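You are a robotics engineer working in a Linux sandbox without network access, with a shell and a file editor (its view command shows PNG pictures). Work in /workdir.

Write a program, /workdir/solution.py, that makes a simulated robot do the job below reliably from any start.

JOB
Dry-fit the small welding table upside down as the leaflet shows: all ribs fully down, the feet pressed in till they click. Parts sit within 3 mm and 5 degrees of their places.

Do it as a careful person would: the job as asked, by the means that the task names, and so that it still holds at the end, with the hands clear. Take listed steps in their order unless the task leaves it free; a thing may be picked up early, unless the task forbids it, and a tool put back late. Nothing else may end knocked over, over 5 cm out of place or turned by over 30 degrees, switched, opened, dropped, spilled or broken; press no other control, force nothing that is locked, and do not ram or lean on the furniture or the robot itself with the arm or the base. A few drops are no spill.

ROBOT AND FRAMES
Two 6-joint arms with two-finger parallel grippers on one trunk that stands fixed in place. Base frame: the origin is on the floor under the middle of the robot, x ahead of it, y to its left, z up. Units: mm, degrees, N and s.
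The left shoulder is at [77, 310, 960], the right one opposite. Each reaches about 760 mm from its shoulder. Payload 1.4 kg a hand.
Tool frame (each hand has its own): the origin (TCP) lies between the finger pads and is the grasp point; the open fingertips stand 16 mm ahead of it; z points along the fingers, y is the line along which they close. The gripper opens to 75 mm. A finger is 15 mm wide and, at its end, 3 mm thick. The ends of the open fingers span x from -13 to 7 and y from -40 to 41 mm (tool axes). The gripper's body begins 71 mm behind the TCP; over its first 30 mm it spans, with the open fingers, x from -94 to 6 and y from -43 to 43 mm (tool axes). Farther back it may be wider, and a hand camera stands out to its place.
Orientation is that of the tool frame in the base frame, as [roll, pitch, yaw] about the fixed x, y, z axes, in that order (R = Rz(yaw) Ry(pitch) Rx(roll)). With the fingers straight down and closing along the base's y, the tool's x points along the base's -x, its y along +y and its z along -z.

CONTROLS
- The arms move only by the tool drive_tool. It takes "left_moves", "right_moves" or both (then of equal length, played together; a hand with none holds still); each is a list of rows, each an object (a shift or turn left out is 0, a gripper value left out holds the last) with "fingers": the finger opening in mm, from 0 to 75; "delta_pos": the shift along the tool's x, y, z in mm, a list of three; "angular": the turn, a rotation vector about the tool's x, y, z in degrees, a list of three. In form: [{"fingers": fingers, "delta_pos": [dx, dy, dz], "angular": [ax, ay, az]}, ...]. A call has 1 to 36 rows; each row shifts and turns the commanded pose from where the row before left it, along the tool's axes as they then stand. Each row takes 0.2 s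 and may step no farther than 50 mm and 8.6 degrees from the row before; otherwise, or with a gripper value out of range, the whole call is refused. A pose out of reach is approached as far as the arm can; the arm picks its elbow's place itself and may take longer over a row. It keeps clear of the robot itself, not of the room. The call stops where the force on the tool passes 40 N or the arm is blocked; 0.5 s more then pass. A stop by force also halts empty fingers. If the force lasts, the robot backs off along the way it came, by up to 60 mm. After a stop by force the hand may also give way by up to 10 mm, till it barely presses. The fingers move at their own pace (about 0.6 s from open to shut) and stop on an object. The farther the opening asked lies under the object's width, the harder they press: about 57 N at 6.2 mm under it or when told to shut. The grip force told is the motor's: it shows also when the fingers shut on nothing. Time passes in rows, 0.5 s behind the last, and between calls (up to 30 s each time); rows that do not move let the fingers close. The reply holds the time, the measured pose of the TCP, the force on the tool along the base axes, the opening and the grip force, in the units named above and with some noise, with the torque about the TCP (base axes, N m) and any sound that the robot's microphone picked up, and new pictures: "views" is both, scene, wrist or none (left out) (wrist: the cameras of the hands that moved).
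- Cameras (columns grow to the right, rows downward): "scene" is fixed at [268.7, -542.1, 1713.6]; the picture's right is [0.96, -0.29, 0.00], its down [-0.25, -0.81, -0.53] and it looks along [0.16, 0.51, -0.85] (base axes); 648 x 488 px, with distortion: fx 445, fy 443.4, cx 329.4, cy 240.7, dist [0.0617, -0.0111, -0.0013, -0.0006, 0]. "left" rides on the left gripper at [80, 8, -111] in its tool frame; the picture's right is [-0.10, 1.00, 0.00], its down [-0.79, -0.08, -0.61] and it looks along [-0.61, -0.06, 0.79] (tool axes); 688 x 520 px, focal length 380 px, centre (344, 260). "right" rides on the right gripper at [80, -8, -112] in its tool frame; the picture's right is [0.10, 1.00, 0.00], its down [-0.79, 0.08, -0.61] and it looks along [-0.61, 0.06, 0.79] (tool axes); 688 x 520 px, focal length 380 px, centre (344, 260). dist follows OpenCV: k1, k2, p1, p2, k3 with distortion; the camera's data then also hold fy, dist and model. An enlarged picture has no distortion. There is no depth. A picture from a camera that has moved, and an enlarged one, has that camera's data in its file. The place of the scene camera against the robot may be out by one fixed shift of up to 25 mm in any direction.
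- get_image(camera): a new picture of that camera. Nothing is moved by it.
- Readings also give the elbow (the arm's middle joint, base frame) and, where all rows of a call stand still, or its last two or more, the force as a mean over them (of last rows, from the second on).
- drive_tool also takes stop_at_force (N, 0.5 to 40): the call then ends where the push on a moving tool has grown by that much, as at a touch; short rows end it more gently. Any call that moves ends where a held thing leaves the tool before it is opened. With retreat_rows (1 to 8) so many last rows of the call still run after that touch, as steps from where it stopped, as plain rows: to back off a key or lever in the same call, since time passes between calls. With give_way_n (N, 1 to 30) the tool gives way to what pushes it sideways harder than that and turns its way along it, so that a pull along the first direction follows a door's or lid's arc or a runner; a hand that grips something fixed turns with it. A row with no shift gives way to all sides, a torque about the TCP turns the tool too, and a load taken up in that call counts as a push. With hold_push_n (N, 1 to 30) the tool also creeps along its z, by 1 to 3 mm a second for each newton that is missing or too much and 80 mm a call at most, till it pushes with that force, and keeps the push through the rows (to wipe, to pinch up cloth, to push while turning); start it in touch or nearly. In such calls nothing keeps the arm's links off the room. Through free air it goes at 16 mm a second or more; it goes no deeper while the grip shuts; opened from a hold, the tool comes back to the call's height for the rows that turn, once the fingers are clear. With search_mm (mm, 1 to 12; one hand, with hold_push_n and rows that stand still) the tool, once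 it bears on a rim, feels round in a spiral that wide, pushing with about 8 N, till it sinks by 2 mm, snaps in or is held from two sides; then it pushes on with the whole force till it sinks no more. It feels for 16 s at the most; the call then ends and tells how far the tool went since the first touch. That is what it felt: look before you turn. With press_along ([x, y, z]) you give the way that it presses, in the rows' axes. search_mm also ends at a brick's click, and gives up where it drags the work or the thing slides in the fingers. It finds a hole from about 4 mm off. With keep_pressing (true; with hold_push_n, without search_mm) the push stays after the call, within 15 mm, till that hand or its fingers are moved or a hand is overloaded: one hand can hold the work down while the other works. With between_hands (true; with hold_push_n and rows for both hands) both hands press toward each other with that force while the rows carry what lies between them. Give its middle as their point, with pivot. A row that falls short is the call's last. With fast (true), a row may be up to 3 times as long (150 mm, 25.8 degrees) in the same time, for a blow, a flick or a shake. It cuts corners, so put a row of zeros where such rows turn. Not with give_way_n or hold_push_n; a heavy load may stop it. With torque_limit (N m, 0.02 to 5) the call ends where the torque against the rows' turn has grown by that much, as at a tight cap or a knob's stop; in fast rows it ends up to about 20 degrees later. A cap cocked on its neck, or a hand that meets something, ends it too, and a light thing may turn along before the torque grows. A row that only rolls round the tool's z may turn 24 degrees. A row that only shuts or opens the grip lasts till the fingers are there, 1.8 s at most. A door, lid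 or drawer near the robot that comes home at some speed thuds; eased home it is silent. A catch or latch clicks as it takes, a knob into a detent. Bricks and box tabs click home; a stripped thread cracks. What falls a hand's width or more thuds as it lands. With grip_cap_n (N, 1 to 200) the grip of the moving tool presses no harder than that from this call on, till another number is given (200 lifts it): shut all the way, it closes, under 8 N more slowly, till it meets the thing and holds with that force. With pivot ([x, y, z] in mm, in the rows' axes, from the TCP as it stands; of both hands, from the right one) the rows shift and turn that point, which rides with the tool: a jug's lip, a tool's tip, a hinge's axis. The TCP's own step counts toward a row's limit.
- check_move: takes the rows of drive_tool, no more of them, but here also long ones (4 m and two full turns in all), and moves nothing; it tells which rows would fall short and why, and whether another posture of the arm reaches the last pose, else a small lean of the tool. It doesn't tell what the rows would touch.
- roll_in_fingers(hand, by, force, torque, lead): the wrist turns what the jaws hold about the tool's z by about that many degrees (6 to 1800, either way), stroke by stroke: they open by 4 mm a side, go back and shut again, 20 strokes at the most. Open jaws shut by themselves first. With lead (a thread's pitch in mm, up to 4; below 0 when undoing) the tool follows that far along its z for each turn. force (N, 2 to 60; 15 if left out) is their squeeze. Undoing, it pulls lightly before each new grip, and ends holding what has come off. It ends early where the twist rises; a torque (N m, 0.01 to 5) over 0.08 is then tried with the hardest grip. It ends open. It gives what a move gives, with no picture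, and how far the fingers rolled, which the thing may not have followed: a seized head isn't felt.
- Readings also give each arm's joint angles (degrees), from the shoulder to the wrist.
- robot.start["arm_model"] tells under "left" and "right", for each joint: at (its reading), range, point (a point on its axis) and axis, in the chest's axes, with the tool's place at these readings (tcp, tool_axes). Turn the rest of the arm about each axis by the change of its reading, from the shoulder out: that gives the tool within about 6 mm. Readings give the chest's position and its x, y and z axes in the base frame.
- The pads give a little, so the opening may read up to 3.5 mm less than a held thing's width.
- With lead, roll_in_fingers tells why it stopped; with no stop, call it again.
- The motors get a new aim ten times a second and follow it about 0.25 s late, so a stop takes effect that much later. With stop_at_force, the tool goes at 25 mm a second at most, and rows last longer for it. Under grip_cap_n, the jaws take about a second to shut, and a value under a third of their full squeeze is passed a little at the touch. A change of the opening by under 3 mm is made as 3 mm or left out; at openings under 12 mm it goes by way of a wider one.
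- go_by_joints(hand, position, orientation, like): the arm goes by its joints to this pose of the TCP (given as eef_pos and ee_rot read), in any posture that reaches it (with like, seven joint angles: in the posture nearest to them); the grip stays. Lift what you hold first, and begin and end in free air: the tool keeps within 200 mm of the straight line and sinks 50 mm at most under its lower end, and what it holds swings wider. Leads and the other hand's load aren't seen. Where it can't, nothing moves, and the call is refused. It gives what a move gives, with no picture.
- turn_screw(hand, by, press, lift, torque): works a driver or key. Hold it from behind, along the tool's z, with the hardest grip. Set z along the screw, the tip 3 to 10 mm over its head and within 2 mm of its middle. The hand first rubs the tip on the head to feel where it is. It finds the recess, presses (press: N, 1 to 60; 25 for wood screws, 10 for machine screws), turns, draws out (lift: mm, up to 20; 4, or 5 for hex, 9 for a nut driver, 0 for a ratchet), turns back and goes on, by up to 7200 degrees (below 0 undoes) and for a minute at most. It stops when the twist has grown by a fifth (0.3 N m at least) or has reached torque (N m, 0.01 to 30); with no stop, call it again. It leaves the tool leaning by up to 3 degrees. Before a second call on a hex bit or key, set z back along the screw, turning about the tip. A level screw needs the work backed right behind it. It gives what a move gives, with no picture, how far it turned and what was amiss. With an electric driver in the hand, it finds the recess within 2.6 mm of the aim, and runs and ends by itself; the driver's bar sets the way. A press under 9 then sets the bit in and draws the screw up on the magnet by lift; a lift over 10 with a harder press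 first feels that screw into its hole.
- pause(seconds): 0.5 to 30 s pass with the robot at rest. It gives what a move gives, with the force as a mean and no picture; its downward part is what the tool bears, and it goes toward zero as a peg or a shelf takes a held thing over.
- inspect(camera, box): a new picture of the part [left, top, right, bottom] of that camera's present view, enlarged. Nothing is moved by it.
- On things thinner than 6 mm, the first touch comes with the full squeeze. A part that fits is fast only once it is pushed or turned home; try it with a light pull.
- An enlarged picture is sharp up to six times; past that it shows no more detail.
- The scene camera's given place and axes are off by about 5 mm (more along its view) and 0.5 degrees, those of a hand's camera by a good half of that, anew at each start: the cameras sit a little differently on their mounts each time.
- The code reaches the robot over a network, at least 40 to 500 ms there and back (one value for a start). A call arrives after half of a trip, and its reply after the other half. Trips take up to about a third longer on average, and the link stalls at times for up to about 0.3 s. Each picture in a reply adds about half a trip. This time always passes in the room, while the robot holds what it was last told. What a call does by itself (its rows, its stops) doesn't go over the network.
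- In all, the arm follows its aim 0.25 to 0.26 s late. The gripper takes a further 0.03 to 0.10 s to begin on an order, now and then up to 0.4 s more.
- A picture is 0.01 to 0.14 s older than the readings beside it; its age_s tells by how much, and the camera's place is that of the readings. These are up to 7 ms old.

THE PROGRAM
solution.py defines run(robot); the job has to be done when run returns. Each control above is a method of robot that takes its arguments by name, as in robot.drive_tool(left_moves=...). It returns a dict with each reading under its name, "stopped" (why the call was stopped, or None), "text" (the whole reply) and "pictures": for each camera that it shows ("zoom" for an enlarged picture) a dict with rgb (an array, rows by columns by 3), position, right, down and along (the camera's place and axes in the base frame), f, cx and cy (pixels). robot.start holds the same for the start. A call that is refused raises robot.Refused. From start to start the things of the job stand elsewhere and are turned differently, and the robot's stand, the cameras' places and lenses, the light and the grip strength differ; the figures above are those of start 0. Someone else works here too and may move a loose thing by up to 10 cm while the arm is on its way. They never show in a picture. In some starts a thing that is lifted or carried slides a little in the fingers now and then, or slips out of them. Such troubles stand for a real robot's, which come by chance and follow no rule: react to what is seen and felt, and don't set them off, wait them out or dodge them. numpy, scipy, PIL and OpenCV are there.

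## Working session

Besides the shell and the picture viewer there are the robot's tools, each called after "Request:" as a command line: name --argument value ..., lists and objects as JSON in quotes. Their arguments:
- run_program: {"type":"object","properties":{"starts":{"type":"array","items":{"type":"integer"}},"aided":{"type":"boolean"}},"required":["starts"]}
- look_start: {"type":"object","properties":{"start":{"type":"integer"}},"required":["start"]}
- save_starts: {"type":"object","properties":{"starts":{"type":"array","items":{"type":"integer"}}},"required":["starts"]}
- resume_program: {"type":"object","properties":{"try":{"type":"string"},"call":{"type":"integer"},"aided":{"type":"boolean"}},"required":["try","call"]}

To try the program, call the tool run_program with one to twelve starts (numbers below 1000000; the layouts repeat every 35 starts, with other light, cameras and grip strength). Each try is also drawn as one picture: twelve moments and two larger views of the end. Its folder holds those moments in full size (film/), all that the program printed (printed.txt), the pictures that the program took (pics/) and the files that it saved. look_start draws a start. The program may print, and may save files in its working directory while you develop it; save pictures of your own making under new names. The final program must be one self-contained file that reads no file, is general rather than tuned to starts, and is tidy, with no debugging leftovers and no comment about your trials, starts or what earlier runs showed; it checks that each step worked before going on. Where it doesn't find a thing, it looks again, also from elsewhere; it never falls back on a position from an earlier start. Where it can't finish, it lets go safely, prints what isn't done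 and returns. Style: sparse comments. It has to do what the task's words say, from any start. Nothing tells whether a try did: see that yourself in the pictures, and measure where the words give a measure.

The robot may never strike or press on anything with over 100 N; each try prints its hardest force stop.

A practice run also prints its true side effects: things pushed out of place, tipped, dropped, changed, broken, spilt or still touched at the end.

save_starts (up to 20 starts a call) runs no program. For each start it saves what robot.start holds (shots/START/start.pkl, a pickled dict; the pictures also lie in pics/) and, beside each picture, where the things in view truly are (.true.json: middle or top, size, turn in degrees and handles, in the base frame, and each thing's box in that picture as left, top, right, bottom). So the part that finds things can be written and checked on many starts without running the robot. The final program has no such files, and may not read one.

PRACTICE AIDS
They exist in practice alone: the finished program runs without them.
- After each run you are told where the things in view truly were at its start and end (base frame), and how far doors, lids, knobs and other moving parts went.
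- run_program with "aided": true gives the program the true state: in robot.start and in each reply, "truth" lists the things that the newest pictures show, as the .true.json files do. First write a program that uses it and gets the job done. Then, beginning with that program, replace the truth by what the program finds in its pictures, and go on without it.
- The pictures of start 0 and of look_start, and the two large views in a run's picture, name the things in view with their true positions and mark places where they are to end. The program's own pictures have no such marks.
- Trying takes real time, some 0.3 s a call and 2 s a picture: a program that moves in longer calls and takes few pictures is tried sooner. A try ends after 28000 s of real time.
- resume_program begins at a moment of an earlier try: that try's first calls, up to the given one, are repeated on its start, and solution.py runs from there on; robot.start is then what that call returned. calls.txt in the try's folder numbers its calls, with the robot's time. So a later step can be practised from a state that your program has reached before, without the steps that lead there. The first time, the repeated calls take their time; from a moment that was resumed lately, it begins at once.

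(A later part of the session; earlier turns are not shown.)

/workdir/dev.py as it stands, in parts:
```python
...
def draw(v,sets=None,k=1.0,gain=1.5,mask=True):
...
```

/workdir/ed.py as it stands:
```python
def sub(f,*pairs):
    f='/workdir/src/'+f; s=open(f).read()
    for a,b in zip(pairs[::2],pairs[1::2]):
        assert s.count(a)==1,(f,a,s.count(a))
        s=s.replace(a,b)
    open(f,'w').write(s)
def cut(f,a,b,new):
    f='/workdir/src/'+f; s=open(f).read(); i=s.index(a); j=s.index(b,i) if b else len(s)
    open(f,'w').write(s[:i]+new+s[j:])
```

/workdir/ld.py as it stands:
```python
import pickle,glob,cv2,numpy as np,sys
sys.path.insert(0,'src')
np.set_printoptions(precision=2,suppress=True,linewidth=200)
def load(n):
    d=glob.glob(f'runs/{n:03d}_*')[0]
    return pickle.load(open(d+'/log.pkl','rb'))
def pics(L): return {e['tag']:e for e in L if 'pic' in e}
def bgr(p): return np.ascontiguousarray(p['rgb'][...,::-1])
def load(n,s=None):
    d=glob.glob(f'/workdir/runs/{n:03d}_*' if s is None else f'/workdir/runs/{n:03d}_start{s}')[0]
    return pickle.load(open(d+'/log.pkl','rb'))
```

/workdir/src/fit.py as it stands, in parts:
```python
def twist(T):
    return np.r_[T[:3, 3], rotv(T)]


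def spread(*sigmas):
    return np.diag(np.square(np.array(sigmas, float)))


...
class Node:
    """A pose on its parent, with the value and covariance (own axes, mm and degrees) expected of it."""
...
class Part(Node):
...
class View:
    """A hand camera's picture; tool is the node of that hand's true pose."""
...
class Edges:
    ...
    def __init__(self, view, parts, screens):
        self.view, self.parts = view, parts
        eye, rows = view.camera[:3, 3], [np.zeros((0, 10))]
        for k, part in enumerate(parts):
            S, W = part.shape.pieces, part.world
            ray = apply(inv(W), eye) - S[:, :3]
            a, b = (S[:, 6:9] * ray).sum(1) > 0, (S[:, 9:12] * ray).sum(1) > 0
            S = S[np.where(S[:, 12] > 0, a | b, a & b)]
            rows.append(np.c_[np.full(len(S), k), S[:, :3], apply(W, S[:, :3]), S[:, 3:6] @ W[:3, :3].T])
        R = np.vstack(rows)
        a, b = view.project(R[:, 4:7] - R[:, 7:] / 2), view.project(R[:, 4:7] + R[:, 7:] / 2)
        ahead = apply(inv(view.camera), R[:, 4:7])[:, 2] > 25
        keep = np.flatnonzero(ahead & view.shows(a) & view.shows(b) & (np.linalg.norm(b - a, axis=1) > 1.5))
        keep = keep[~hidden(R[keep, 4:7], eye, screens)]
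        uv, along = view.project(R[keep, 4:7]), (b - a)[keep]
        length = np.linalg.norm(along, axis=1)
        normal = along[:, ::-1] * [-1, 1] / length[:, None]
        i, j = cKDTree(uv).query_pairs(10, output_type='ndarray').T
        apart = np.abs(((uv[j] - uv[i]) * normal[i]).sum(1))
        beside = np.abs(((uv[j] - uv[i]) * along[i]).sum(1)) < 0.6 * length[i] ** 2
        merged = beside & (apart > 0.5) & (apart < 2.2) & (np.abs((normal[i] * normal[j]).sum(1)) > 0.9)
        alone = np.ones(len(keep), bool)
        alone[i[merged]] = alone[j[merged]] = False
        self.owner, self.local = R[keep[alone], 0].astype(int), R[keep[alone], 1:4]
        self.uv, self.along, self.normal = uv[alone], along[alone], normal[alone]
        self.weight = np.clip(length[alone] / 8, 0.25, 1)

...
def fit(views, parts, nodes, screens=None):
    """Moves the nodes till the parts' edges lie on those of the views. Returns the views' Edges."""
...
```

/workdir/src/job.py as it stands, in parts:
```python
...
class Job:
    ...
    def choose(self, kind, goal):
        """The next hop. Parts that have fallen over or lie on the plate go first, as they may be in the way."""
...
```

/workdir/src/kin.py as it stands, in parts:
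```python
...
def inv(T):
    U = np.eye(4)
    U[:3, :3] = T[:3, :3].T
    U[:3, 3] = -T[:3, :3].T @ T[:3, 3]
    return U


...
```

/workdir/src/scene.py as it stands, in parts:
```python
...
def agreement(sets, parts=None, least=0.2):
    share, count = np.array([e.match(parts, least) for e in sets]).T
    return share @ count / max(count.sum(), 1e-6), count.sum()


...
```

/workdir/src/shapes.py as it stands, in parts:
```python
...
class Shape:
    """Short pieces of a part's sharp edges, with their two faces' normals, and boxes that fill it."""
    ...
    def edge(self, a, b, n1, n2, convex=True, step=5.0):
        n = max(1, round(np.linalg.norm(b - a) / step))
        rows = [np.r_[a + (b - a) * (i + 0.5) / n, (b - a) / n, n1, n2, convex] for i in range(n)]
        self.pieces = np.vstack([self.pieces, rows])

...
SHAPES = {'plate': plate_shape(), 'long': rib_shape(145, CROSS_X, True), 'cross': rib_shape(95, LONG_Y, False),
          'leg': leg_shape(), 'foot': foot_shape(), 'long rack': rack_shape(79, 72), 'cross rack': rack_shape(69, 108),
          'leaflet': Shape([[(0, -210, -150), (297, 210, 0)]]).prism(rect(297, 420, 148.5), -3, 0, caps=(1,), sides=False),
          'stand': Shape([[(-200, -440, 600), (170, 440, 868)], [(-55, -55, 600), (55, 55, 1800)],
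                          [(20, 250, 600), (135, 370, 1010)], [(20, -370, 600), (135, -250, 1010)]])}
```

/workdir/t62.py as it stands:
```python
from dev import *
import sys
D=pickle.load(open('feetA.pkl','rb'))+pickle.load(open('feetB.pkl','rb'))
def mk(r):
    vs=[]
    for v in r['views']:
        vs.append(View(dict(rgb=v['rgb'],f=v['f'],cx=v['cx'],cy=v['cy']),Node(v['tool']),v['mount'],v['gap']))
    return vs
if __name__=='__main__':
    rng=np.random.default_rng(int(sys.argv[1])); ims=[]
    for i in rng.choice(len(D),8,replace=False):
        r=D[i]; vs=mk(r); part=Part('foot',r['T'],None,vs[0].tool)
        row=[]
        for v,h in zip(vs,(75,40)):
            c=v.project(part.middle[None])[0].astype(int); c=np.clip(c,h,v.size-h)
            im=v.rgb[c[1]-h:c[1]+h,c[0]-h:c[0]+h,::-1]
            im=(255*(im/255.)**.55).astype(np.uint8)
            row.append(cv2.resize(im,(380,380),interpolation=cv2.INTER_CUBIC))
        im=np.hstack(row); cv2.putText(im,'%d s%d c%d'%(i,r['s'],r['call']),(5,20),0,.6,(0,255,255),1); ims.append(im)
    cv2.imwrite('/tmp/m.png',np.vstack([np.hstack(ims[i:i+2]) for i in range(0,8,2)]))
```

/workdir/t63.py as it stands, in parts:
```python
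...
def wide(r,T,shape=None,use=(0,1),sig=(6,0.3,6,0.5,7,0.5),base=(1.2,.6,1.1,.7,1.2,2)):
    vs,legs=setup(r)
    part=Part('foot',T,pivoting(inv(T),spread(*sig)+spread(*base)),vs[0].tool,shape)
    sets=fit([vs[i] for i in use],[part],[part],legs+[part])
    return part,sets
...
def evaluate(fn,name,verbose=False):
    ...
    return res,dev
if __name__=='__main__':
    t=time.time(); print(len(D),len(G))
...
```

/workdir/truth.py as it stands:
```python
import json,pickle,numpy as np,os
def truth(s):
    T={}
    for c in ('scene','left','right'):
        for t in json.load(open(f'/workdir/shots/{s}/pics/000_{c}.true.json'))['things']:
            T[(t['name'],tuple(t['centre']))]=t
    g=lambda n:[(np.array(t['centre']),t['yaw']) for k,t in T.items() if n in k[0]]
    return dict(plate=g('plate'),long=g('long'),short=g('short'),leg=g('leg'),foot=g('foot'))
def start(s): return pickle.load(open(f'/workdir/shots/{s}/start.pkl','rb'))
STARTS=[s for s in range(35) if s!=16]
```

Request:
run_program --starts '[3]' --aided true

```text
start 3: the program ran to its end; ended at 162 s after 80 calls; force stops 0; side effects: st foot0 is still touched; picture: runs/039_start3/film.png
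truly, at the start (base frame, mm): slotted table plate middle [438.0, -8.0, 743.0], turned 4.0 degrees; long tabbed rib middle [427.0, 281.0, 773.0], turned 24.0 degrees; long tabbed rib middle [441.0, 248.0, 773.0], turned 24.0 degrees; long tabbed rib middle [456.0, 215.0, 773.0], turned 24.0 degrees; long tabbed rib middle [470.0, 182.0, 773.0], turned 24.0 degrees; short cross rib middle [488.0, -242.0, 770.0], turned -2.0 degrees; short cross rib middle [486.0, -278.0, 770.0], turned -2.0 degrees; short cross rib middle [485.0, -314.0, 770.0], turned -2.0 degrees; short cross rib middle [484.0, -350.0, 770.0], turned -2.0 degrees; short cross rib middle [483.0, -386.0, 770.0], turned -2.0 degrees; short cross rib middle [482.0, -422.0, 770.0], turned -2.0 degrees; square tube leg middle [371.0, 482.0, 800.0], turned 94.0 degrees; square tube leg middle [570.0, 386.0, 800.0], turned 105.0 degrees; square tube leg middle [306.0, 388.0, 800.0], turned 80.0 degrees; square tube leg middle [402.0, 385.0, 800.0], turned -79.0 degrees; push-in foot middle [241.0, 81.0, 752.0], turned -139.0 degrees
truly, at the end (base frame, mm): slotted table plate middle [438.0, -8.0, 743.0], turned 4.0 degrees; long tabbed rib middle [427.0, 281.0, 773.0], turned 24.0 degrees; long tabbed rib middle [441.0, 248.0, 773.0], turned 24.0 degrees; long tabbed rib middle [456.0, 215.0, 773.0], turned 24.0 degrees; long tabbed rib middle [470.0, 182.0, 773.0], turned 24.0 degrees; short cross rib middle [488.0, -242.0, 770.0], turned -2.0 degrees; short cross rib middle [486.0, -278.0, 770.0], turned -2.0 degrees; short cross rib middle [485.0, -314.0, 770.0], turned -2.0 degrees; short cross rib middle [484.0, -350.0, 770.0], turned -2.0 degrees; short cross rib middle [483.0, -386.0,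 770.0], turned -2.0 degrees; short cross rib middle [482.0, -422.0, 770.0], turned -2.0 degrees; square tube leg middle [371.0, 482.0, 800.0], turned 94.0 degrees; square tube leg middle [570.0, 386.0, 800.0], turned 105.0 degrees; square tube leg middle [306.0, 388.0, 800.0], turned 80.0 degrees; square tube leg middle [402.0, 385.0, 800.0], turned -79.0 degrees; push-in foot middle [409.0, 14.0, 939.0], turned -121.0 degrees
```

```bash
cd /workdir && cat > t64.py <<'EOF'
from dev import *
Z=pickle.load(open('runs/039_start3/zoom.pkl','rb')); ims=[]
for z in Z:
    p=z['pic']; print(z['holder'],p['rgb'].shape,p['f'],p['cx'],p['cy'],z['box'])
    im=(255*(p['rgb'][...,::-1]/255.)**.55).astype(np.uint8); ims.append(cv2.resize(im,(688,520)))
while len(ims)%2: ims.append(0*ims[0])
ims=ims[:6]
cv2.imwrite('/tmp/m.png',np.vstack([np.hstack(ims[i:i+2]) for i in range(0,len(ims),2)]))
EOF
python t64.py
```

```text
True (520, 688, 3) 1645.8 298.6 433.1 [275, 160, 434, 280]
False (520, 688, 3) 1645.8 350.5 588.9 [263, 124, 422, 244]
True (520, 688, 3) 1645.8 298.6 433.1 [275, 160, 434, 280]
False (520, 688, 3) 1645.8 350.5 593.2 [263, 123, 422, 243]
True (520, 688, 3) 1645.8 298.6 433.1 [275, 160, 434, 280]
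False (520, 688, 3) 1645.8 359.1 584.5 [261, 125, 420, 245]
True (520, 688, 3) 1645.8 298.6 433.1 [275, 160, 434, 280]
False (520, 688, 3) 1645.8 367.8 575.9 [259, 127, 418, 247]
```

View /tmp/m.png

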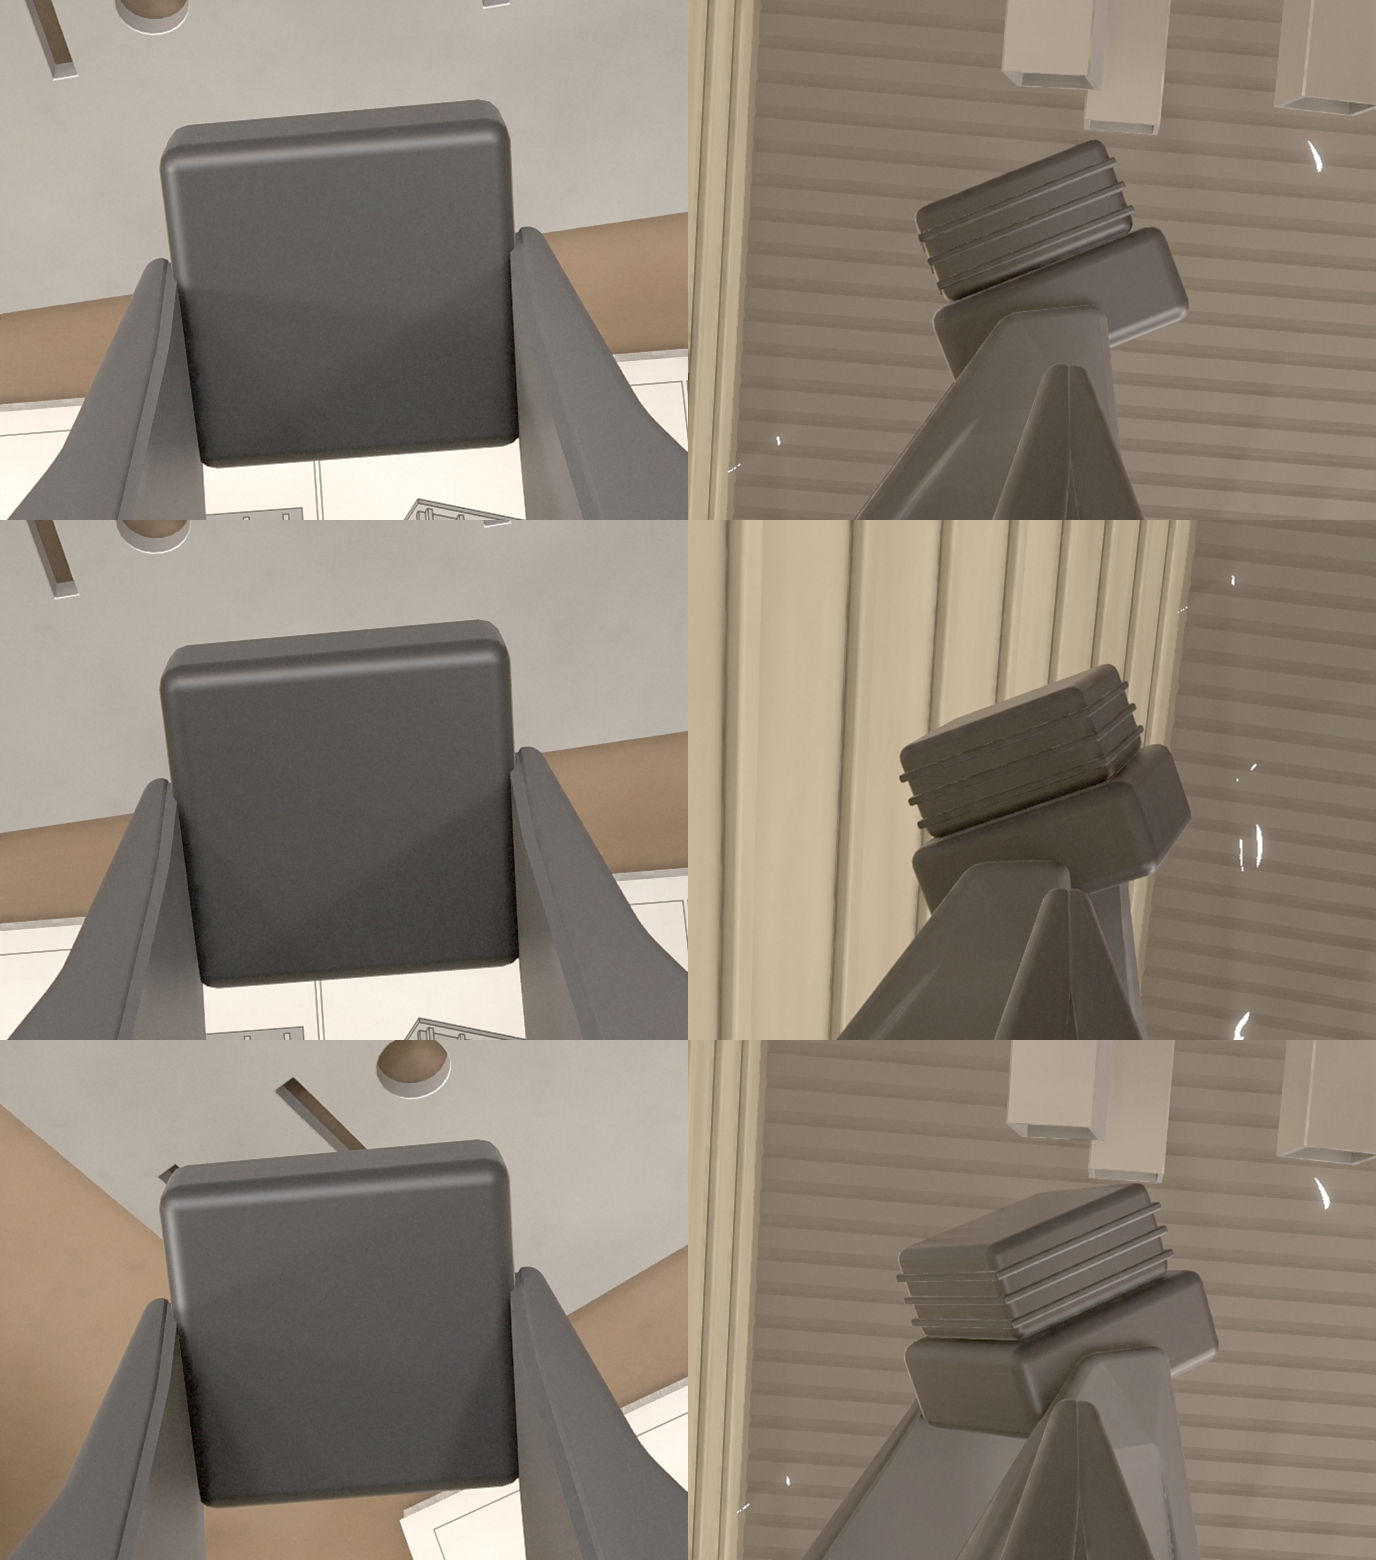

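```bash
cd /workdir && cat src/find.py src/space.py
```

```text
class Grid:
    """A level raster: rows along x, columns along y."""

    def __init__(self, low, high, step):
        self.low, self.step = np.array(low, float), step
        self.xy = np.dstack(np.meshgrid(*[np.arange(a, b, step) for a, b in zip(low, high)], indexing='ij'))
        self.size = self.xy.shape[:2]

    def index(self, xy):
        return (np.asarray(xy)[..., :2] - self.low) / self.step

    def at(self, values, xy):
        i = np.clip(np.round(self.index(xy)).astype(int), 0, np.array(self.size) - 1)
        return values[i[..., 0], i[..., 1]]

    def rectify(self, view, z):
        """The view's log colours on the level z, and how well it sees each cell."""
        P = apply(inv(view.camera), np.dstack([self.xy, np.full(self.size, z)])).astype(np.float32)
        uv = view.pixels(P).astype(np.float32)
        distance = np.linalg.norm(P, axis=-1)
        seen = cv2.erode((view.shows(uv) & (P[..., 2] > 40)).astype(np.uint8), np.ones((5, 5), np.uint8))
        slope = (view.camera[2, 3] - z) / distance
        weight = seen * (slope > 0.3) * slope * np.minimum(300 / distance, 1) ** 2
        return cv2.remap(view.log, uv, None, cv2.INTER_LINEAR), weight.astype(np.float32)

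    def colours(self, views, z):
        """The median of the views' log colours, and where there is one."""
        stack = [self.rectify(v, z) for v in views]
        count = sum(w > 0.05 for _, w in stack)
        ranked = np.sort([np.where(w[..., None] > 0.05, c, 99) for c, w in stack], 0)
        return np.take_along_axis(ranked, (np.maximum(count - 1, 0) // 2)[None, ..., None], 0)[0], count > 0

    def stamp(self, points, values):
        """The spectrum of a template that has these values at these offsets."""
        out = np.zeros(self.size, np.complex64)
        i = np.round(points[:, :2] / self.step).astype(int) % self.size
        np.add.at(out, (i[:, 0], i[:, 1]), values)
        return np.conj(fft2(out))

    def best(self, field, templates, yaws):
        """For each cell, the best score of the templates and its yaw."""
        spectrum, score, turn = fft2(field), np.full(self.size, -9.0), np.zeros(self.size)
        for yaw in yaws:
            s = ifft2(spectrum * self.stamp(*templates(yaw))).real
            turn, score = np.where(s > score, yaw, turn), np.maximum(s, score)
        return score, turn

    def peaks(self, score, turn, z, apart, count):
        size = 2 * int(apart / self.step) + 1
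        i, j = np.nonzero(score >= cv2.dilate(score, np.ones((size, size), np.uint8)))
        order = np.argsort(-score[i, j])[:count]
        return [(score[a, b], frame((*self.xy[a, b], z), (0, 0, turn[a, b]))) for a, b in zip(i[order], j[order])]


BENCH_GRID = Grid((130, -700), (898, 700), 2.0)


class Mosaic(Grid):
    """The bench from above, as most views agree on it."""

    def __init__(self, views):
        super().__init__((100, -768), (1000, 768), 4.0)
        colours, self.seen = self.colours(views, BENCH + 3)
        self.light = np.minimum(colours[..., 1], 6)
        middle = self.seen & (np.abs(self.xy - (450, 0)) < (200, 500)).all(-1)
        warmth = colours[..., 0] - colours[..., 2]
        steel, wood = np.percentile(warmth[middle], (10, 75))
        self.grey = np.clip((wood - warmth) / (wood - steel), 0, 1)
        self.usual = np.median(self.light[middle])

    def rectangles(self, field, half, yaws, count):
        P = Grid(-np.array(half) - 22, np.array(half) + 23, self.step).xy.reshape(-1, 2)
        inside = np.all(np.abs(P) < half, 1)
        values = np.where(inside, 1 / inside.sum(), -0.7 / (~inside).sum())
        found = self.best(field * self.seen, lambda yaw: (P @ rotm((0, 0, yaw))[:2, :2].T, values), yaws)
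        return [T for _, T in self.peaks(*found, BENCH, 40, count)]

    def plates(self):
        """The plate is an even, grey rectangle on the brown bench."""
        rough = cv2.blur(np.abs(cv2.Laplacian(self.light, cv2.CV_32F)), (5, 5))
        field = self.grey - np.minimum(rough * 2, 0.5) - np.clip(self.light - self.usual - 0.8, 0, 1) - 0.3
        return [shifted(T, (0, 0, 6)) for T in self.rectangles(field, (150, 100), range(0, 180, 3), 4)]

    def leaflet(self):
        """The leaflet is white, and leans back from a straight front edge."""
        white = np.clip(self.light - self.usual - 0.5, 0, 0.4)
        front = np.roll(white, -4, 0) - 2 * np.roll(white, 3, 0)
        T = self.rectangles(front, (5, 210), range(-45, 46, 2), 1)[0]
        return T @ frame(w=(0, -62, 0))

    def bench(self):
        """How far inside the bench's outline each cell lies, and which cells show bare bench."""
        bare = cv2.morphologyEx((self.seen & (self.grey < 0.4)).astype(np.uint8), cv2.MORPH_OPEN, np.ones((5, 5), np.uint8))
        outlines = cv2.findContours(bare, cv2.RETR_EXTERNAL, cv2.CHAIN_APPROX_SIMPLE)[0]
        largest = max(map(cv2.contourArea, outlines))
        hull = cv2.convexHull(np.vstack([c for c in outlines if cv2.contourArea(c) > 0.2 * largest]))
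        top = cv2.fillConvexPoly(np.zeros_like(bare), hull, 1)
        inside, outside = (cv2.distanceTransform(m, cv2.DIST_L2, 5) for m in (top, 1 - top))
        return (inside - outside) * self.step, bare > 0


def unexplained(view, parts):
    """Where in a view no edge of these parts lies."""
    edges, mask = Edges(view, parts, parts), np.ones(view.clear.shape, np.float32)
    for uv, along in zip(edges.uv, edges.along):
        cv2.line(mask, (uv - along / 2).round().astype(int), (uv + along / 2).round().astype(int), 0, 4)
    return mask


def doubled_edges(colours, faint, across=(1, 0)):
    """Edges as complex numbers with twice their normals' angles; all but faint ones have about the same size."""
    g = cv2.Sobel(colours, cv2.CV_32F, *across) + 1j * cv2.Sobel(colours, cv2.CV_32F, *across[::-1])
    g = (g ** 2).mean(-1) + 2 * ((g - g.mean(-1, keepdims=True)) ** 2).mean(-1)
    size = np.abs(g)
    return g / (0.6 * cv2.dilate(size, np.ones((3, 3))) + 0.4 * size + faint)


def edge_field(grid, views, z):
    """The views' edges on the level z; what truly lies on that level adds up."""
    total, weights = 0, 0
    for view in views:
        colours, weight = grid.rectify(view, z)
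        total, weights = total + weight * doubled_edges(colours, 0.05, (0, 1)), weights + weight
    return total / (weights + 0.25)


def guesses(grid, views, kind, rest, yaws, count):
    """Likely poses of a part that stands as in the pose rest, by the outline of its top."""
    S = SHAPES[kind].pieces
    P, along = apply(rest, S[:, :3]), S[:, 3:6] @ rest[:3, :3].T
    z = P[:, 2].max()
    top = (P[:, 2] > z - 0.5) & (np.abs(along[:, 2]) < 0.1)
    P, along = np.vstack([P[top] + k * along[top] for k in (-1 / 3, 0, 1 / 3)]), np.tile(along[top], (3, 1))
    values = -np.exp(2j * np.arctan2(along[:, 1], along[:, 0])) / len(P)
    found = grid.best(edge_field(grid, views, z), lambda yaw: (P @ rotm((0, 0, yaw)).T, values * np.exp(2j * np.radians(yaw))), yaws)
    return [(score, T @ rest) for score, T in grid.peaks(*found, 0, 14, count)]


def edge_map(image, blur):
    """A picture's new edges, spread out and made to add up to nothing."""
    g = (doubled_edges(image[..., :3].copy(), 0.02) * image[..., 3]).astype(np.complex64)
    g = np.dstack([g.real, g.imag])
    return ((cv2.GaussianBlur(g, (0, 0), blur) - 0.7 * cv2.GaussianBlur(g, (0, 0), 3 * blur)) * blur).view(np.complex64)[..., 0]


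def tumbled(views, known, kind, near, count):
    """Likely poses of a part that may lie any way up close to the pose near: random ones that climb the new edges."""
    shape, rng = SHAPES[kind], np.random.default_rng(0)
    middle, length = shape.hull.mean(0), np.ptp(shape.hull, axis=0).max() / 2
    lengthwise = frame(w=(0, 90 * (kind == 'leg'), 0)) @ frame(-middle)
    images = [np.dstack([view.log, unexplained(view, known) * view.clear]) for view in views]
    S = shape.pieces[shape.pieces[:, 12] > 0]
    S = S[rng.permutation(len(S))[:120]]
    P, along, n1, n2 = apply(lengthwise, S[:, :3]), *(S[:, i:i + 3] @ lengthwise[:3, :3].T for i in (3, 6, 9))
    outline = np.float32([np.c_[P, np.ones(len(P))], np.c_[P + along, np.ones(len(P))]]).swapaxes(1, 2)
    faces = np.float32([np.c_[n, -(n * P).sum(1)] for n in (n1, n2)]).swapaxes(1, 2)

    grid = Grid(near[:2, 3] - 300, near[:2, 3] + 300, 3.0)
    space = Space(known, exact=True)
    solid = np.array([space.clearance(np.insert(grid.xy, 2, BENCH + z, -1).reshape(-1, 1, 3), np.zeros(1), BENCH - 2) < 1
                      for z in range(-3, 130, 3)]).reshape(-1, *grid.size)

    def poses(X):
        return shifted(spin(2, X[:, 3]) @ spin(1, X[:, 4]) @ spin(0, X[:, 5]), X[:, :3])

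    def score(X, maps, some):
        T, total = poses(X), 0
        for view, edges in zip(views, maps):
            C = np.float32(inv(view.camera) @ T)
            a, b = ((C[:, 0] @ p + 1j * (C[:, 1] @ p)) * view.f / np.maximum(C[:, 2] @ p, 30) for p in outline[..., :some])
            at = a + complex(*view.centre + 0.5)
            inside = (at.real > 0) & (at.real < view.size[0]) & (at.imag > 0) & (at.imag < view.size[1])
            edge = edges.ravel()[(at.imag.astype(np.int32) * view.size[0] + at.real.astype(np.int32)) * inside]
            eye = np.float32(np.c_[-np.einsum('nij,ni->nj', C[:, :3, :3], C[:, :3, 3]), np.ones(len(C))])
            facing = np.maximum(eye @ faces[0, :, :some], eye @ faces[1, :, :some]) > 0
            total = total - ((edge * np.conj(b - a) ** 2).real / (np.abs(b - a) ** 2 + 4) * (inside & facing)).mean(1)
        cells = [((T[:, i] @ outline[0, :, :some] - low) / 3 + 0.5).astype(int) for i, low in zip((2, 0, 1), (BENCH - 3, *grid.low))]
        return total / len(views) - 0.3 * solid.ravel()[np.ravel_multi_index(cells, solid.shape, 'clip')].mean(1)

    def drawn(n):
        X = rng.normal(size=(n, 6)) * (45, 45, 0, 1, 1, 1) + (*apply(near, middle)[:2], 0, 0, 0, 0)
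        X[:, 3] = yaw_of(near @ inv(lengthwise)) + X[:, 3] * rng.choice((5, 5, 20, 180) if length > 90 else (180,), n)
        X[:, 4] *= rng.choice((0, 0, 4, 20) if length > 90 else (0, 0, 15, 50), n)
        X[:, 5] = rng.choice(range(0, 360, 90), n) + X[:, 5] * rng.choice((0, 40), n)
        X[:, 2] = BENCH - (poses(X)[:, 2] @ outline[0]).min(1) + rng.uniform(0, 55, n) * (rng.random(n) < 0.6)
        return X

    X, stride = None, np.array([3, 3, 4, 200 / length, 200 / length, 12])
    for blur, some, keep in ((5.0, 50, 900), (3.0, 80, 300), (1.6, 120, 300)):
        maps = [edge_map(image, blur) for image in images]
        if X is None:
            X = np.vstack([X[np.argsort(-score(X, maps, some))[:20]] for X in (drawn(3000) for _ in range(100))])
        best = score(X, maps, some)
        for _ in range(40):
            Y = X + rng.normal(size=X.shape) * stride * blur / 5 * (rng.random(X.shape) < 0.6)
            Y[:, :3] += poses(X)[:, :3, 0] * rng.normal(size=(len(X), 1)) * length / 12 * (rng.random((len(X), 1)) < 0.3)
            new = score(Y, maps, some)
            X, best = np.where((new > best)[:, None], Y, X), np.maximum(new, best)
        X = X[np.argsort(-best)[:keep]]
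    found = []
    for T in poses(X):
        if len(found) < count and all(cdist(apply(T, P), apply(other, P)).min(1).mean() > length / 40 + 4 for other in found):
            found.append(T)
    return [T @ lengthwise for T in found]


@lru_cache
def gripper_balls(gap):
    """Balls (x, y, z, radius) that fill the fingers, the gripper's body and the camera, in the tool frame."""
    balls = []
    for z in (14.5, 11, 6.5, 1, -6, -15, -26, -38, -52):
        back = np.interp(-z, (-16, 6, 31, 44, 52), (-5, -17, -42, -70, -94))
        r = np.interp(-z, (-16, 16, 58), (3, 7, 24)) / 2
        balls += [(x, side * (gap / 2 + r), z, r) for x in np.linspace(back + r, 8 - r, 3 + (z < 0) + (z < -30)) for side in (-1, 1)]
    balls += [(x, y, -80, 20) for x in (-75, -44, -12) for y in (-28, 0, 28)]
    balls += [(x, 0, -110, 13) for x in (0, 20, 40, 60)]
    return np.array(balls + [(-44, 0, -120, 34), (-44, 0, -166, 36), (88, 0, -111, 22)])


def hull_balls(shape):
    """Small balls along the edges of a shape's bounding box."""
    low, high = shape.hull + [[2.5], [-2.5]]
    P = np.stack(np.meshgrid(*[np.linspace(a, b, 1 + int(np.ceil((b - a) / 11))) for a, b in zip(low, high)]), -1).reshape(-1, 3)
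    P = P[(np.isclose(P, low) | np.isclose(P, high)).sum(1) >= 2]
    return np.c_[P, np.full(len(P), 2.5)]


def arm_balls(arm, q, T, gap, held=None):
    """Centres and radii for the arm at the readings q, its tool being at T; held is (shape, pose in the hand)."""
    balls = gripper_balls(round(gap))
    if held:
        extra = hull_balls(held[0])
        balls = np.vstack([balls, np.c_[apply(held[1], extra[:, :3]), extra[:, 3]]])
    J = apply(arm.ends(arm.theta)[0], arm.joints(q))
    upper, fore = np.linspace(0, 1, 4)[:-1, None], np.linspace(0, 1, 6)[:, None]
    links = [J[..., :1, :] * (1 - upper) + J[..., 1:2, :] * upper, J[..., 1:2, :] * (1 - fore) + J[..., 2:3, :] * fore,
             J[..., 3:, :] - 66 * arm.wrist(q)[..., None, :3, 0]]
    return np.concatenate([apply(T, balls[:, :3]), *links], -2), np.r_[balls[:, 3], [55] * 4, [44] * 6]


STAND = Part('stand', np.eye(4))


class Space:
    """What an arm has to keep clear of: the bench, parts as boxes, and the other arm as balls."""
    FAR = 40.0

    def __init__(self, parts, balls=None, exact=False):
        self.boxes = [(inv(p.world @ frame(box.mean(0))), np.ptp(box, axis=0) / 2)
                      for p in parts for box in ([p.shape.hull] if p.kind in KINDS and not exact else p.shape.boxes)]
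        self.balls = balls

    def clearance(self, P, r, floor=BENCH):
        """The least distance of each pose's balls, up to FAR."""
        P = P.astype(np.float32)
        least = np.minimum((P[..., 2] - r).min(-1) - floor, self.FAR)
        low, high = (P - r[:, None]).min(-2), (P + r[:, None]).max(-2)
        for U, half in self.boxes:
            centre, reach = inv(U)[:3, 3], np.abs(U[:3, :3]).T @ half + self.FAR
            near = np.flatnonzero(((low < centre + reach) & (high > centre - reach)).all(-1))
            if len(near):
                d = np.abs(apply(U.astype(np.float32), P[near])) - half
                d = np.sqrt((np.maximum(d, 0) ** 2).sum(-1)) + np.minimum(d.max(-1), 0)
                least[near] = np.minimum(least[near], (d - r).min(-1))
        if self.balls is not None:
            C, radii = self.balls
            for i in np.flatnonzero(((low < C.max(0) + 100) & (high > C.min(0) - 100)).all(-1)):
                least[i] = min(least[i], (cdist(P[i], C) - r[:, None] - radii).min() - 6)
        return least

    def around(self, arm, q, T, gap, held=None, floor=BENCH):
        """An arm's clearance at each of its postures, that of its hand from the robot's stand included."""
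        P, r = arm_balls(arm, q, T, gap, held)
        return np.minimum(self.clearance(P, r, floor), Space([STAND]).clearance(P[:, :-10], r[:-10], 0))


def route(arm, space, goal, gap, held, inland, height):
    """A way from the arm's present joints to the goal's, as small steps with their clearance.

    It keeps that high over the bench if it can; a load it takes little higher, and away from the bench's edge.
    """
    def clearance(q):
        return space.around(arm, q, arm.pose(q, arm.USUAL), gap, held)

    def risk(q):
        T = arm.pose(q, arm.USUAL)
        P, r = arm_balls(arm, q, T, gap, held)
        above = (P[..., 2] - r).min(-1) - BENCH - height
        fall = np.maximum(above - 20, 0) / 6 + np.clip(150 - inland(T[:, :3, 3]), 0, 150) / 2
        return np.clip(-above, 0, 30) + fall * bool(held)

    def steps(a, b):
        return np.linspace(a, b, 2 + int(np.linalg.norm((b - a) * arm.LEVER) / 12))

    def passable(q, clear):
        """Near its ends a way may be as narrow as they are."""
        return clear > np.minimum((at_ends - 1.5 + 0.1 * cdist(q * arm.LEVER, ends * arm.LEVER)).min(1), 7)

    ends = np.array([arm.q, goal])
    at_ends = clearance(ends)
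    if at_ends[1] < 0 or arm.room(goal) < 0.5:
        return None
    A, B = arm.pose(ends, arm.USUAL)
    poses, rng = [], np.random.default_rng(0)
    for T in between(A, B, (0.2, 0.4, 0.6, 0.8)) if held else ():
        poses += [shifted(T, (back, 0, min(A[2, 3], B[2, 3]) + height - 15 - T[2, 3])) for back in (0, -80)]
    for T in (A, B):
        home = np.r_[arm.base[:2] - T[:2, 3], 0] / np.linalg.norm(arm.base[:2] - T[:2, 3])
        poses += [shifted(T, home * back + (0, 0, up)) for up in (30, 70, 120, 180) for back in (0, 40, 100, 180)]
        poses += [T @ frame((0, 0, -back)) for back in (40, 100)]
    for _ in range(40):
        az = rng.uniform(ends[:, 0].min() - 25, ends[:, 0].max() + 25)
        at = arm.base + rotm((0, 0, az)) @ (rng.uniform(200, 420), 0, rng.uniform(-30, 110))
        poses.append(down(at, az + rng.uniform(-70, 70), rng.uniform(0, 45)))
    vias = arm.aim(np.array(poses))
    vias = vias[arm.room(vias) > 3]
    nodes = np.vstack([ends, vias[passable(vias, clearance(vias))]])
    length, risks = cdist(nodes * arm.LEVER, nodes * arm.LEVER), risk(nodes)
    cost = 40 + length * (1 + np.minimum.outer(risks, risks) / 12)
    known, best, least = {}, None, 1e6
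    for attempt in range(400):
        total, before = dijkstra(cost, indices=0, return_predecessors=True)
        if total[1] >= least * (1 - attempt / 300 * bool(best)) - 1:
            break
        way = [1]
        while way[0]:
            way.insert(0, before[way[0]])
        legs = list(zip(way, way[1:]))
        for a, b in set(legs) - set(known):
            q = steps(nodes[a], nodes[b])
            c = known[a, b] = clearance(q)
            known[b, a] = c[::-1]
            extra = (np.maximum(30 - c, 0) ** 2).sum() / 5 + risk(q).sum() if passable(q, c).all() else 1e7
            cost[a, b] = cost[b, a] = 40 + length[a, b] + extra
        if sum(cost[leg] for leg in legs) < least:
            best, least = legs, sum(cost[leg] for leg in legs)
    return best and (np.vstack([steps(nodes[a], nodes[b]) for a, b in best]), np.concatenate([known[leg] for leg in best]))
```

```bash
cd /workdir && python - <<'EOF'
from ed import *
sub('fit.py',"""            S = S[np.where(S[:, 12] > 0, a | b, a & b)]
""","""            S = S[np.choose(S[:, 12].astype(int), [a & b, a | b, a ^ b])]
""")
EOF
cat > t65.py <<'EOF'
from t63 import *
import itertools
def rounded(s,half,low,high,r,ends=(1,-1),step=5.0,k=2):
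    mid=np.array([0,0,(low+high)/2]); h=np.array([half,half,(high-low)/2])-r; E=np.eye(3)
    for w in range(3):
        u,v=(w+1)%3,(w+2)%3
        for a,b in itertools.product((-1,1),repeat=2):
            if (u==2 and a not in ends) or (v==2 and b not in ends): continue
            n=lambda t: a*np.cos(np.radians(t))*E[u]+b*np.sin(np.radians(t))*E[v]
            for j in range(k):
                t=90/k*j
                c=mid+a*h[u]*E[u]+b*h[v]*E[v]+r*n(t+45/k)/np.cos(np.radians(45/k))**.5
                s.edge(c-h[w]*E[w],c+h[w]*E[w],n(t),n(t+90/k),2,step)
    return s
def foot2(cap=15,r=1.5,plug=12.3,rp=1.5,step=4.0,ends=(1,-1)):
    s=Shape([[(-cap+.6,-cap+.6,-11.4),(cap-.6,cap-.6,-.6)],[(-plug+.6,-plug+.6,-23.4),(plug-.6,plug-.6,-9)]])
    rounded(s,cap,-12,0,r,ends,step); rounded(s,plug,-24,-12,rp,(-1,),step)
    s.hull=SHAPES['foot'].hull
    return s
if __name__=='__main__':
    Z=pickle.load(open('runs/039_start3/zoom.pkl','rb')); ims=[]
    sh=foot2()
    for z in Z[0:1]+Z[1::2]:
        v=View(z['pic'],Node(z['tool']),z['mount'],z['gap'])
        p=Part('foot',z['foot'],spread(3,3,3,2,2,2),None,sh); sets=fit([v],[p],[p]); print(agreement(sets),twist(inv(z['foot'])@p.T))
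        v.rgb=(255*(v.rgb/255.)**.6).astype(np.uint8); ims.append(draw(v,sets,1,1.0))
    cv2.imwrite('/tmp/m.png',np.vstack([np.hstack(ims[i:i+2]) for i in range(0,4,2)]))
EOF
python t65.py
```

```text
(np.float64(1.0), np.float64(11.0)) [ 0.39 -0.14 -0.89 -0.41 -0.12 -0.21]
(np.float64(1.0), np.float64(22.584804753039226)) [-0.03  1.    0.7  -0.49 -0.53 -0.14]
(np.float64(0.9284615962943628), np.float64(27.95701184820259)) [ 0.31  2.55  1.54 -0.98 -0.83  0.46]
(np.float64(0.92), np.float64(25.0)) [-2.19  1.28  0.75 -0.79 -1.09  0.09]
(np.float64(0.75), np.float64(28.0)) [-1.12  0.11  1.69 -0.13 -0.98 -0.08]
```

View /tmp/m.png

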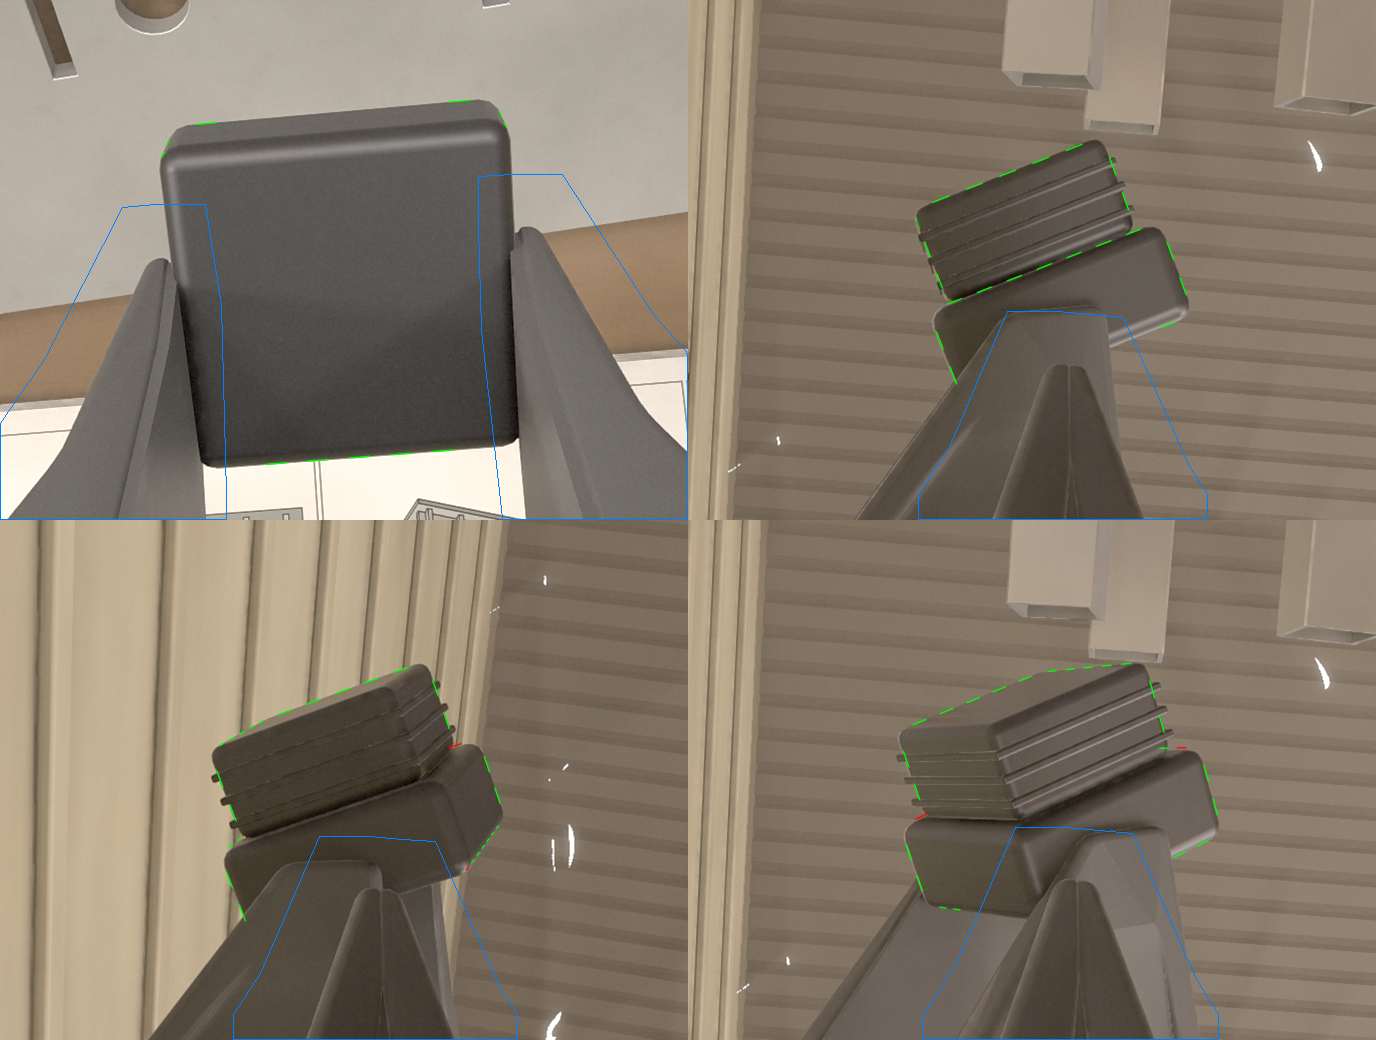

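```bash
cd /workdir && cat > t66.py <<'EOF'
from t65 import *
for plug in (12.3,12.6,12.9):
    sh=foot2(plug=plug)
    evaluate(lambda r,T: wide(r,T,sh),'wide %.1f'%plug)
sh=foot2(plug=12.6)
evaluate(lambda r,T: wide(r,T,sh,use=(0,)),'wide holder only')
evaluate(lambda r,T: wide(r,T,sh,sig=(0,)*6),'narrow',True)
EOF
python t66.py
```

```text
wide 12.3 lat med 0.33 p90 1.95 p97 4.49 >2mm 0.096 z p90 1.24 share 0.90 p10 0.81 count 33
wide 12.6 lat med 0.34 p90 2.38 p97 4.63 >2mm 0.123 z p90 1.67 share 0.88 p10 0.78 count 35
wide 12.9 lat med 0.72 p90 3.55 p97 5.24 >2mm 0.217 z p90 2.33 share 0.84 p10 0.76 count 35
wide holder only lat med 0.45 p90 2.89 p97 5.39 >2mm 0.148 z p90 1.80 share 0.96 p10 0.88 count 23
(46, 479) 9 [ 0.6   0.27  0.37  0.14 -0.98 -0.12] [0.54 0.16 0.46 0.24 2.52 0.45]
(46, 626) 9 [ 0.24  0.54  0.    0.48 -0.07 -0.01] [2.27 0.37 1.6  0.45 0.7  1.06]
(46, 753) 13 [-0.2   0.24  0.98  0.15 -0.55 -0.33] [0.97 0.2  0.97 0.36 2.32 0.57]
(46, 942) 9 [ 0.79  0.1   0.95  0.14 -0.14 -0.04] [0.47 0.08 0.08 0.31 0.31 0.87]
(46, 1141) 2 [ 0.14 -0.22  1.91  0.02  0.43 -0.27] [0.03 0.05 0.12 0.04 0.23 0.28]
(64, 504) 9 [ 0.32  0.2   1.01  0.25  0.75 -0.23] [0.48 0.09 0.19 0.13 0.24 0.34]
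(64, 626) 9 [-0.68 -0.34  0.63 -0.44  0.1   0.48] [0.59 0.08 0.34 0.38 0.31 0.59]
(64, 755) 9 [-0.17  0.04  0.31  0.12  0.27 -0.38] [0.8  0.28 1.73 0.53 1.88 1.24]
(64, 876) 9 [-0.27  0.08  1.78 -0.18  0.67 -0.01] [1.36 0.19 0.55 0.42 1.15 0.46]
(65, 585) 9 [ 1.32  0.19  0.7   0.26  2.05 -0.44] [0.85 0.37 0.46 0.49 1.76 0.74]
(65, 705) 9 [ 1.84 -0.23  0.3   0.06 -0.32 -0.16] [0.94 0.3  0.53 0.38 0.82 0.89]
(65, 828) 9 [-0.25  0.1   0.89  0.29  0.66 -1.12] [0.94 0.18 2.83 0.39 1.72 1.33]
(65, 949) 9 [-0.48 -0.12  1.66  0.03  0.71 -0.25] [0.58 0.32 0.64 0.19 1.84 0.48]
(67, 469) 9 [ 1.04  0.28 -0.08  0.28 -0.73 -0.51] [1.46 0.08 0.92 0.21 3.68 0.67]
(67, 588) 9 [ 0.77 -0.21  1.05  0.05  1.44 -0.03] [1.27 0.13 0.67 0.57 1.86 0.76]
(67, 714) 9 [-0.72  0.16  0.95  0.08  1.26  0.25] [0.52 0.12 0.43 0.25 1.   1.05]
(67, 828) 9 [ 1.22  0.15  0.62  0.   -0.58  0.55] [0.3  0.13 0.11 0.36 0.37 0.63]
(68, 623) 9 [-0.62  0.41  1.44  0.04  0.65  0.09] [2.96 0.51 1.91 0.42 1.77 1.29]
(68, 742) 11 [ 0.6   0.37  0.71  0.16  1.05 -0.12] [0.64 0.2  0.65 0.17 2.43 0.78]
(68, 1000) 13 [ 0.14  0.57 -1.52  0.07  0.54 -0.24] [1.03 0.27 1.   0.39 1.43 0.62]
(68, 1168) 2 [ 2.1   0.38  0.13  0.3  -1.43 -0.27] [0.18 0.03 0.09 0.16 0.28 0.29]
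(68, 1207) 2 [ 2.23 -0.28 -0.65 -0.32  0.45  0.74] [0.47 0.16 0.11 0.1  0.01 0.47]
(68, 1241) 9 [-1.39  0.35  0.93  0.24  0.3  -0.22] [2.63 0.42 0.77 0.44 0.47 0.76]
(69, 441) 9 [ 2.16 -0.05  0.76  0.28  1.73 -0.33] [0.76 0.19 0.35 0.27 1.59 0.4 ]
(69, 558) 9 [ 1.73  0.18 -0.36  0.15 -1.07 -0.23] [0.46 0.11 0.34 0.19 0.58 0.34]
(69, 683) 9 [ 0.07  0.15  1.13  0.13  1.02 -0.11] [0.47 0.3  2.99 0.19 0.49 0.47]
(69, 814) 9 [ 1.05  0.28  1.03  0.37 -1.44 -0.43] [2.27 1.21 2.75 1.53 2.34 3.28]
(70, 456) 9 [-1.13  0.06  0.97  0.27  0.05 -0.47] [0.4  0.11 0.06 0.25 0.06 0.26]
(70, 574) 9 [ 0.22  0.1   1.49  0.22  2.06 -0.35] [0.6  0.24 0.25 0.29 0.32 0.38]
(70, 691) 9 [ 1.08  0.41  1.2   0.11 -0.32  0.68] [2.03 0.29 1.38 0.31 0.95 1.48]
(70, 811) 9 [ 1.27  0.21  0.09 -0.09 -0.45 -0.02] [1.95 0.17 1.14 0.71 0.91 0.8 ]
(71, 507) 9 [ 0.95  0.53 -0.42  0.29 -1.82 -0.24] [2.79 0.44 1.72 0.27 1.39 1.  ]
(71, 630) 9 [ 0.44  0.17  1.18  0.46  2.77 -0.62] [1.12 0.37 1.26 0.35 5.09 0.63]
(71, 761) 9 [-0.47  0.26 -0.05  0.25 -0.37  0.54] [1.22 0.1  1.21 0.25 2.15 0.73]
(71, 878) 9 [-0.31 -0.03  1.52 -0.11  0.49  0.48] [1.33 0.82 0.59 0.75 1.48 1.16]
(73, 474) 9 [ 0.2   0.24  1.03  0.16  0.73 -0.13] [0.75 0.25 0.37 0.4  1.62 0.68]
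(73, 592) 9 [ 1.11  0.16  0.74 -0.01 -0.79  0.04] [1.57 0.1  1.05 0.45 1.43 1.03]
(73, 712) 9 [-1.27  0.2   0.    0.13 -0.75 -0.23] [2.07 0.19 1.37 0.44 1.46 1.05]
(73, 849) 9 [-0.37 -0.25  1.04 -0.28 -0.01  0.53] [1.94 0.79 1.73 0.24 1.42 1.28]
(74, 489) 9 [0.55 0.23 1.29 0.04 2.21 0.18] [0.77 0.24 1.06 0.63 3.96 0.91]
(74, 610) 9 [ 1.56  0.45 -0.02  0.27 -0.93  0.04] [1.47 0.46 0.73 0.32 0.83 0.3 ]
(74, 734) 9 [ 0.27  0.32  0.7   0.15  0.81 -0.16] [1.02 0.17 0.51 0.84 1.61 1.01]
(74, 850) 9 [-0.63  0.18  1.06  0.36  2.39 -0.44] [0.46 0.11 0.12 0.24 0.91 0.27]
(75, 484) 10 [-2.31 -0.22  1.14 -0.16  1.3   0.41] [2.68 0.2  1.29 0.6  2.29 0.88]
(75, 625) 9 [ 1.44  0.22  0.96  0.16  1.64 -0.15] [1.49 0.18 0.54 0.57 1.62 0.65]
(75, 809) 2 [-0.27 -0.08  1.45  0.04  1.67  0.57] [0.16 0.01 0.04 0.01 0.33 0.19]
(75, 844) 9 [ 1.87  0.41 -0.43  0.25 -0.99 -0.57] [0.63 0.1  0.56 0.18 2.44 0.93]
narrow lat med 0.27 p90 1.02 p97 1.93 >2mm 0.030 z p90 0.76 share 0.87 p10 0.76 count 35
```

```bash
cd /workdir && cat > t66.py <<'EOF'
from t65 import *
import t63
for kw in (dict(plug=12.0),dict(plug=12.15),dict(plug=12.3,step=3),dict(plug=12.3,step=5),dict(plug=12.3,cap=14.85),dict(plug=12.3,cap=15.15),dict(plug=12.3,r=2),dict(plug=12.3,r=1,rp=1)):
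    sh=foot2(**kw)
    evaluate(lambda r,T: wide(r,T,sh),'wide %s'%kw)
EOF
python t66.py
```

```text
wide {'plug': 12.0} lat med 0.50 p90 2.22 p97 4.28 >2mm 0.106 z p90 1.62 share 0.88 p10 0.81 count 33
wide {'plug': 12.15} lat med 0.37 p90 1.87 p97 4.15 >2mm 0.091 z p90 1.21 share 0.88 p10 0.80 count 33
wide {'plug': 12.3, 'step': 3} lat med 0.36 p90 2.09 p97 4.45 >2mm 0.106 z p90 1.29 share 0.89 p10 0.80 count 40
wide {'plug': 12.3, 'step': 5} lat med 0.32 p90 1.49 p97 3.77 >2mm 0.071 z p90 2.03 share 0.89 p10 0.78 count 28
wide {'plug': 12.3, 'cap': 14.85} lat med 0.28 p90 1.73 p97 4.30 >2mm 0.089 z p90 1.10 share 0.91 p10 0.83 count 33
wide {'plug': 12.3, 'cap': 15.15} lat med 0.35 p90 1.94 p97 4.71 >2mm 0.094 z p90 1.56 share 0.88 p10 0.79 count 34
wide {'plug': 12.3, 'r': 2} lat med 0.33 p90 1.67 p97 4.38 >2mm 0.096 z p90 1.31 share 0.91 p10 0.82 count 31
wide {'plug': 12.3, 'r': 1, 'rp': 1} lat med 0.41 p90 2.71 p97 4.79 >2mm 0.138 z p90 2.30 share 0.86 p10 0.76 count 35
```

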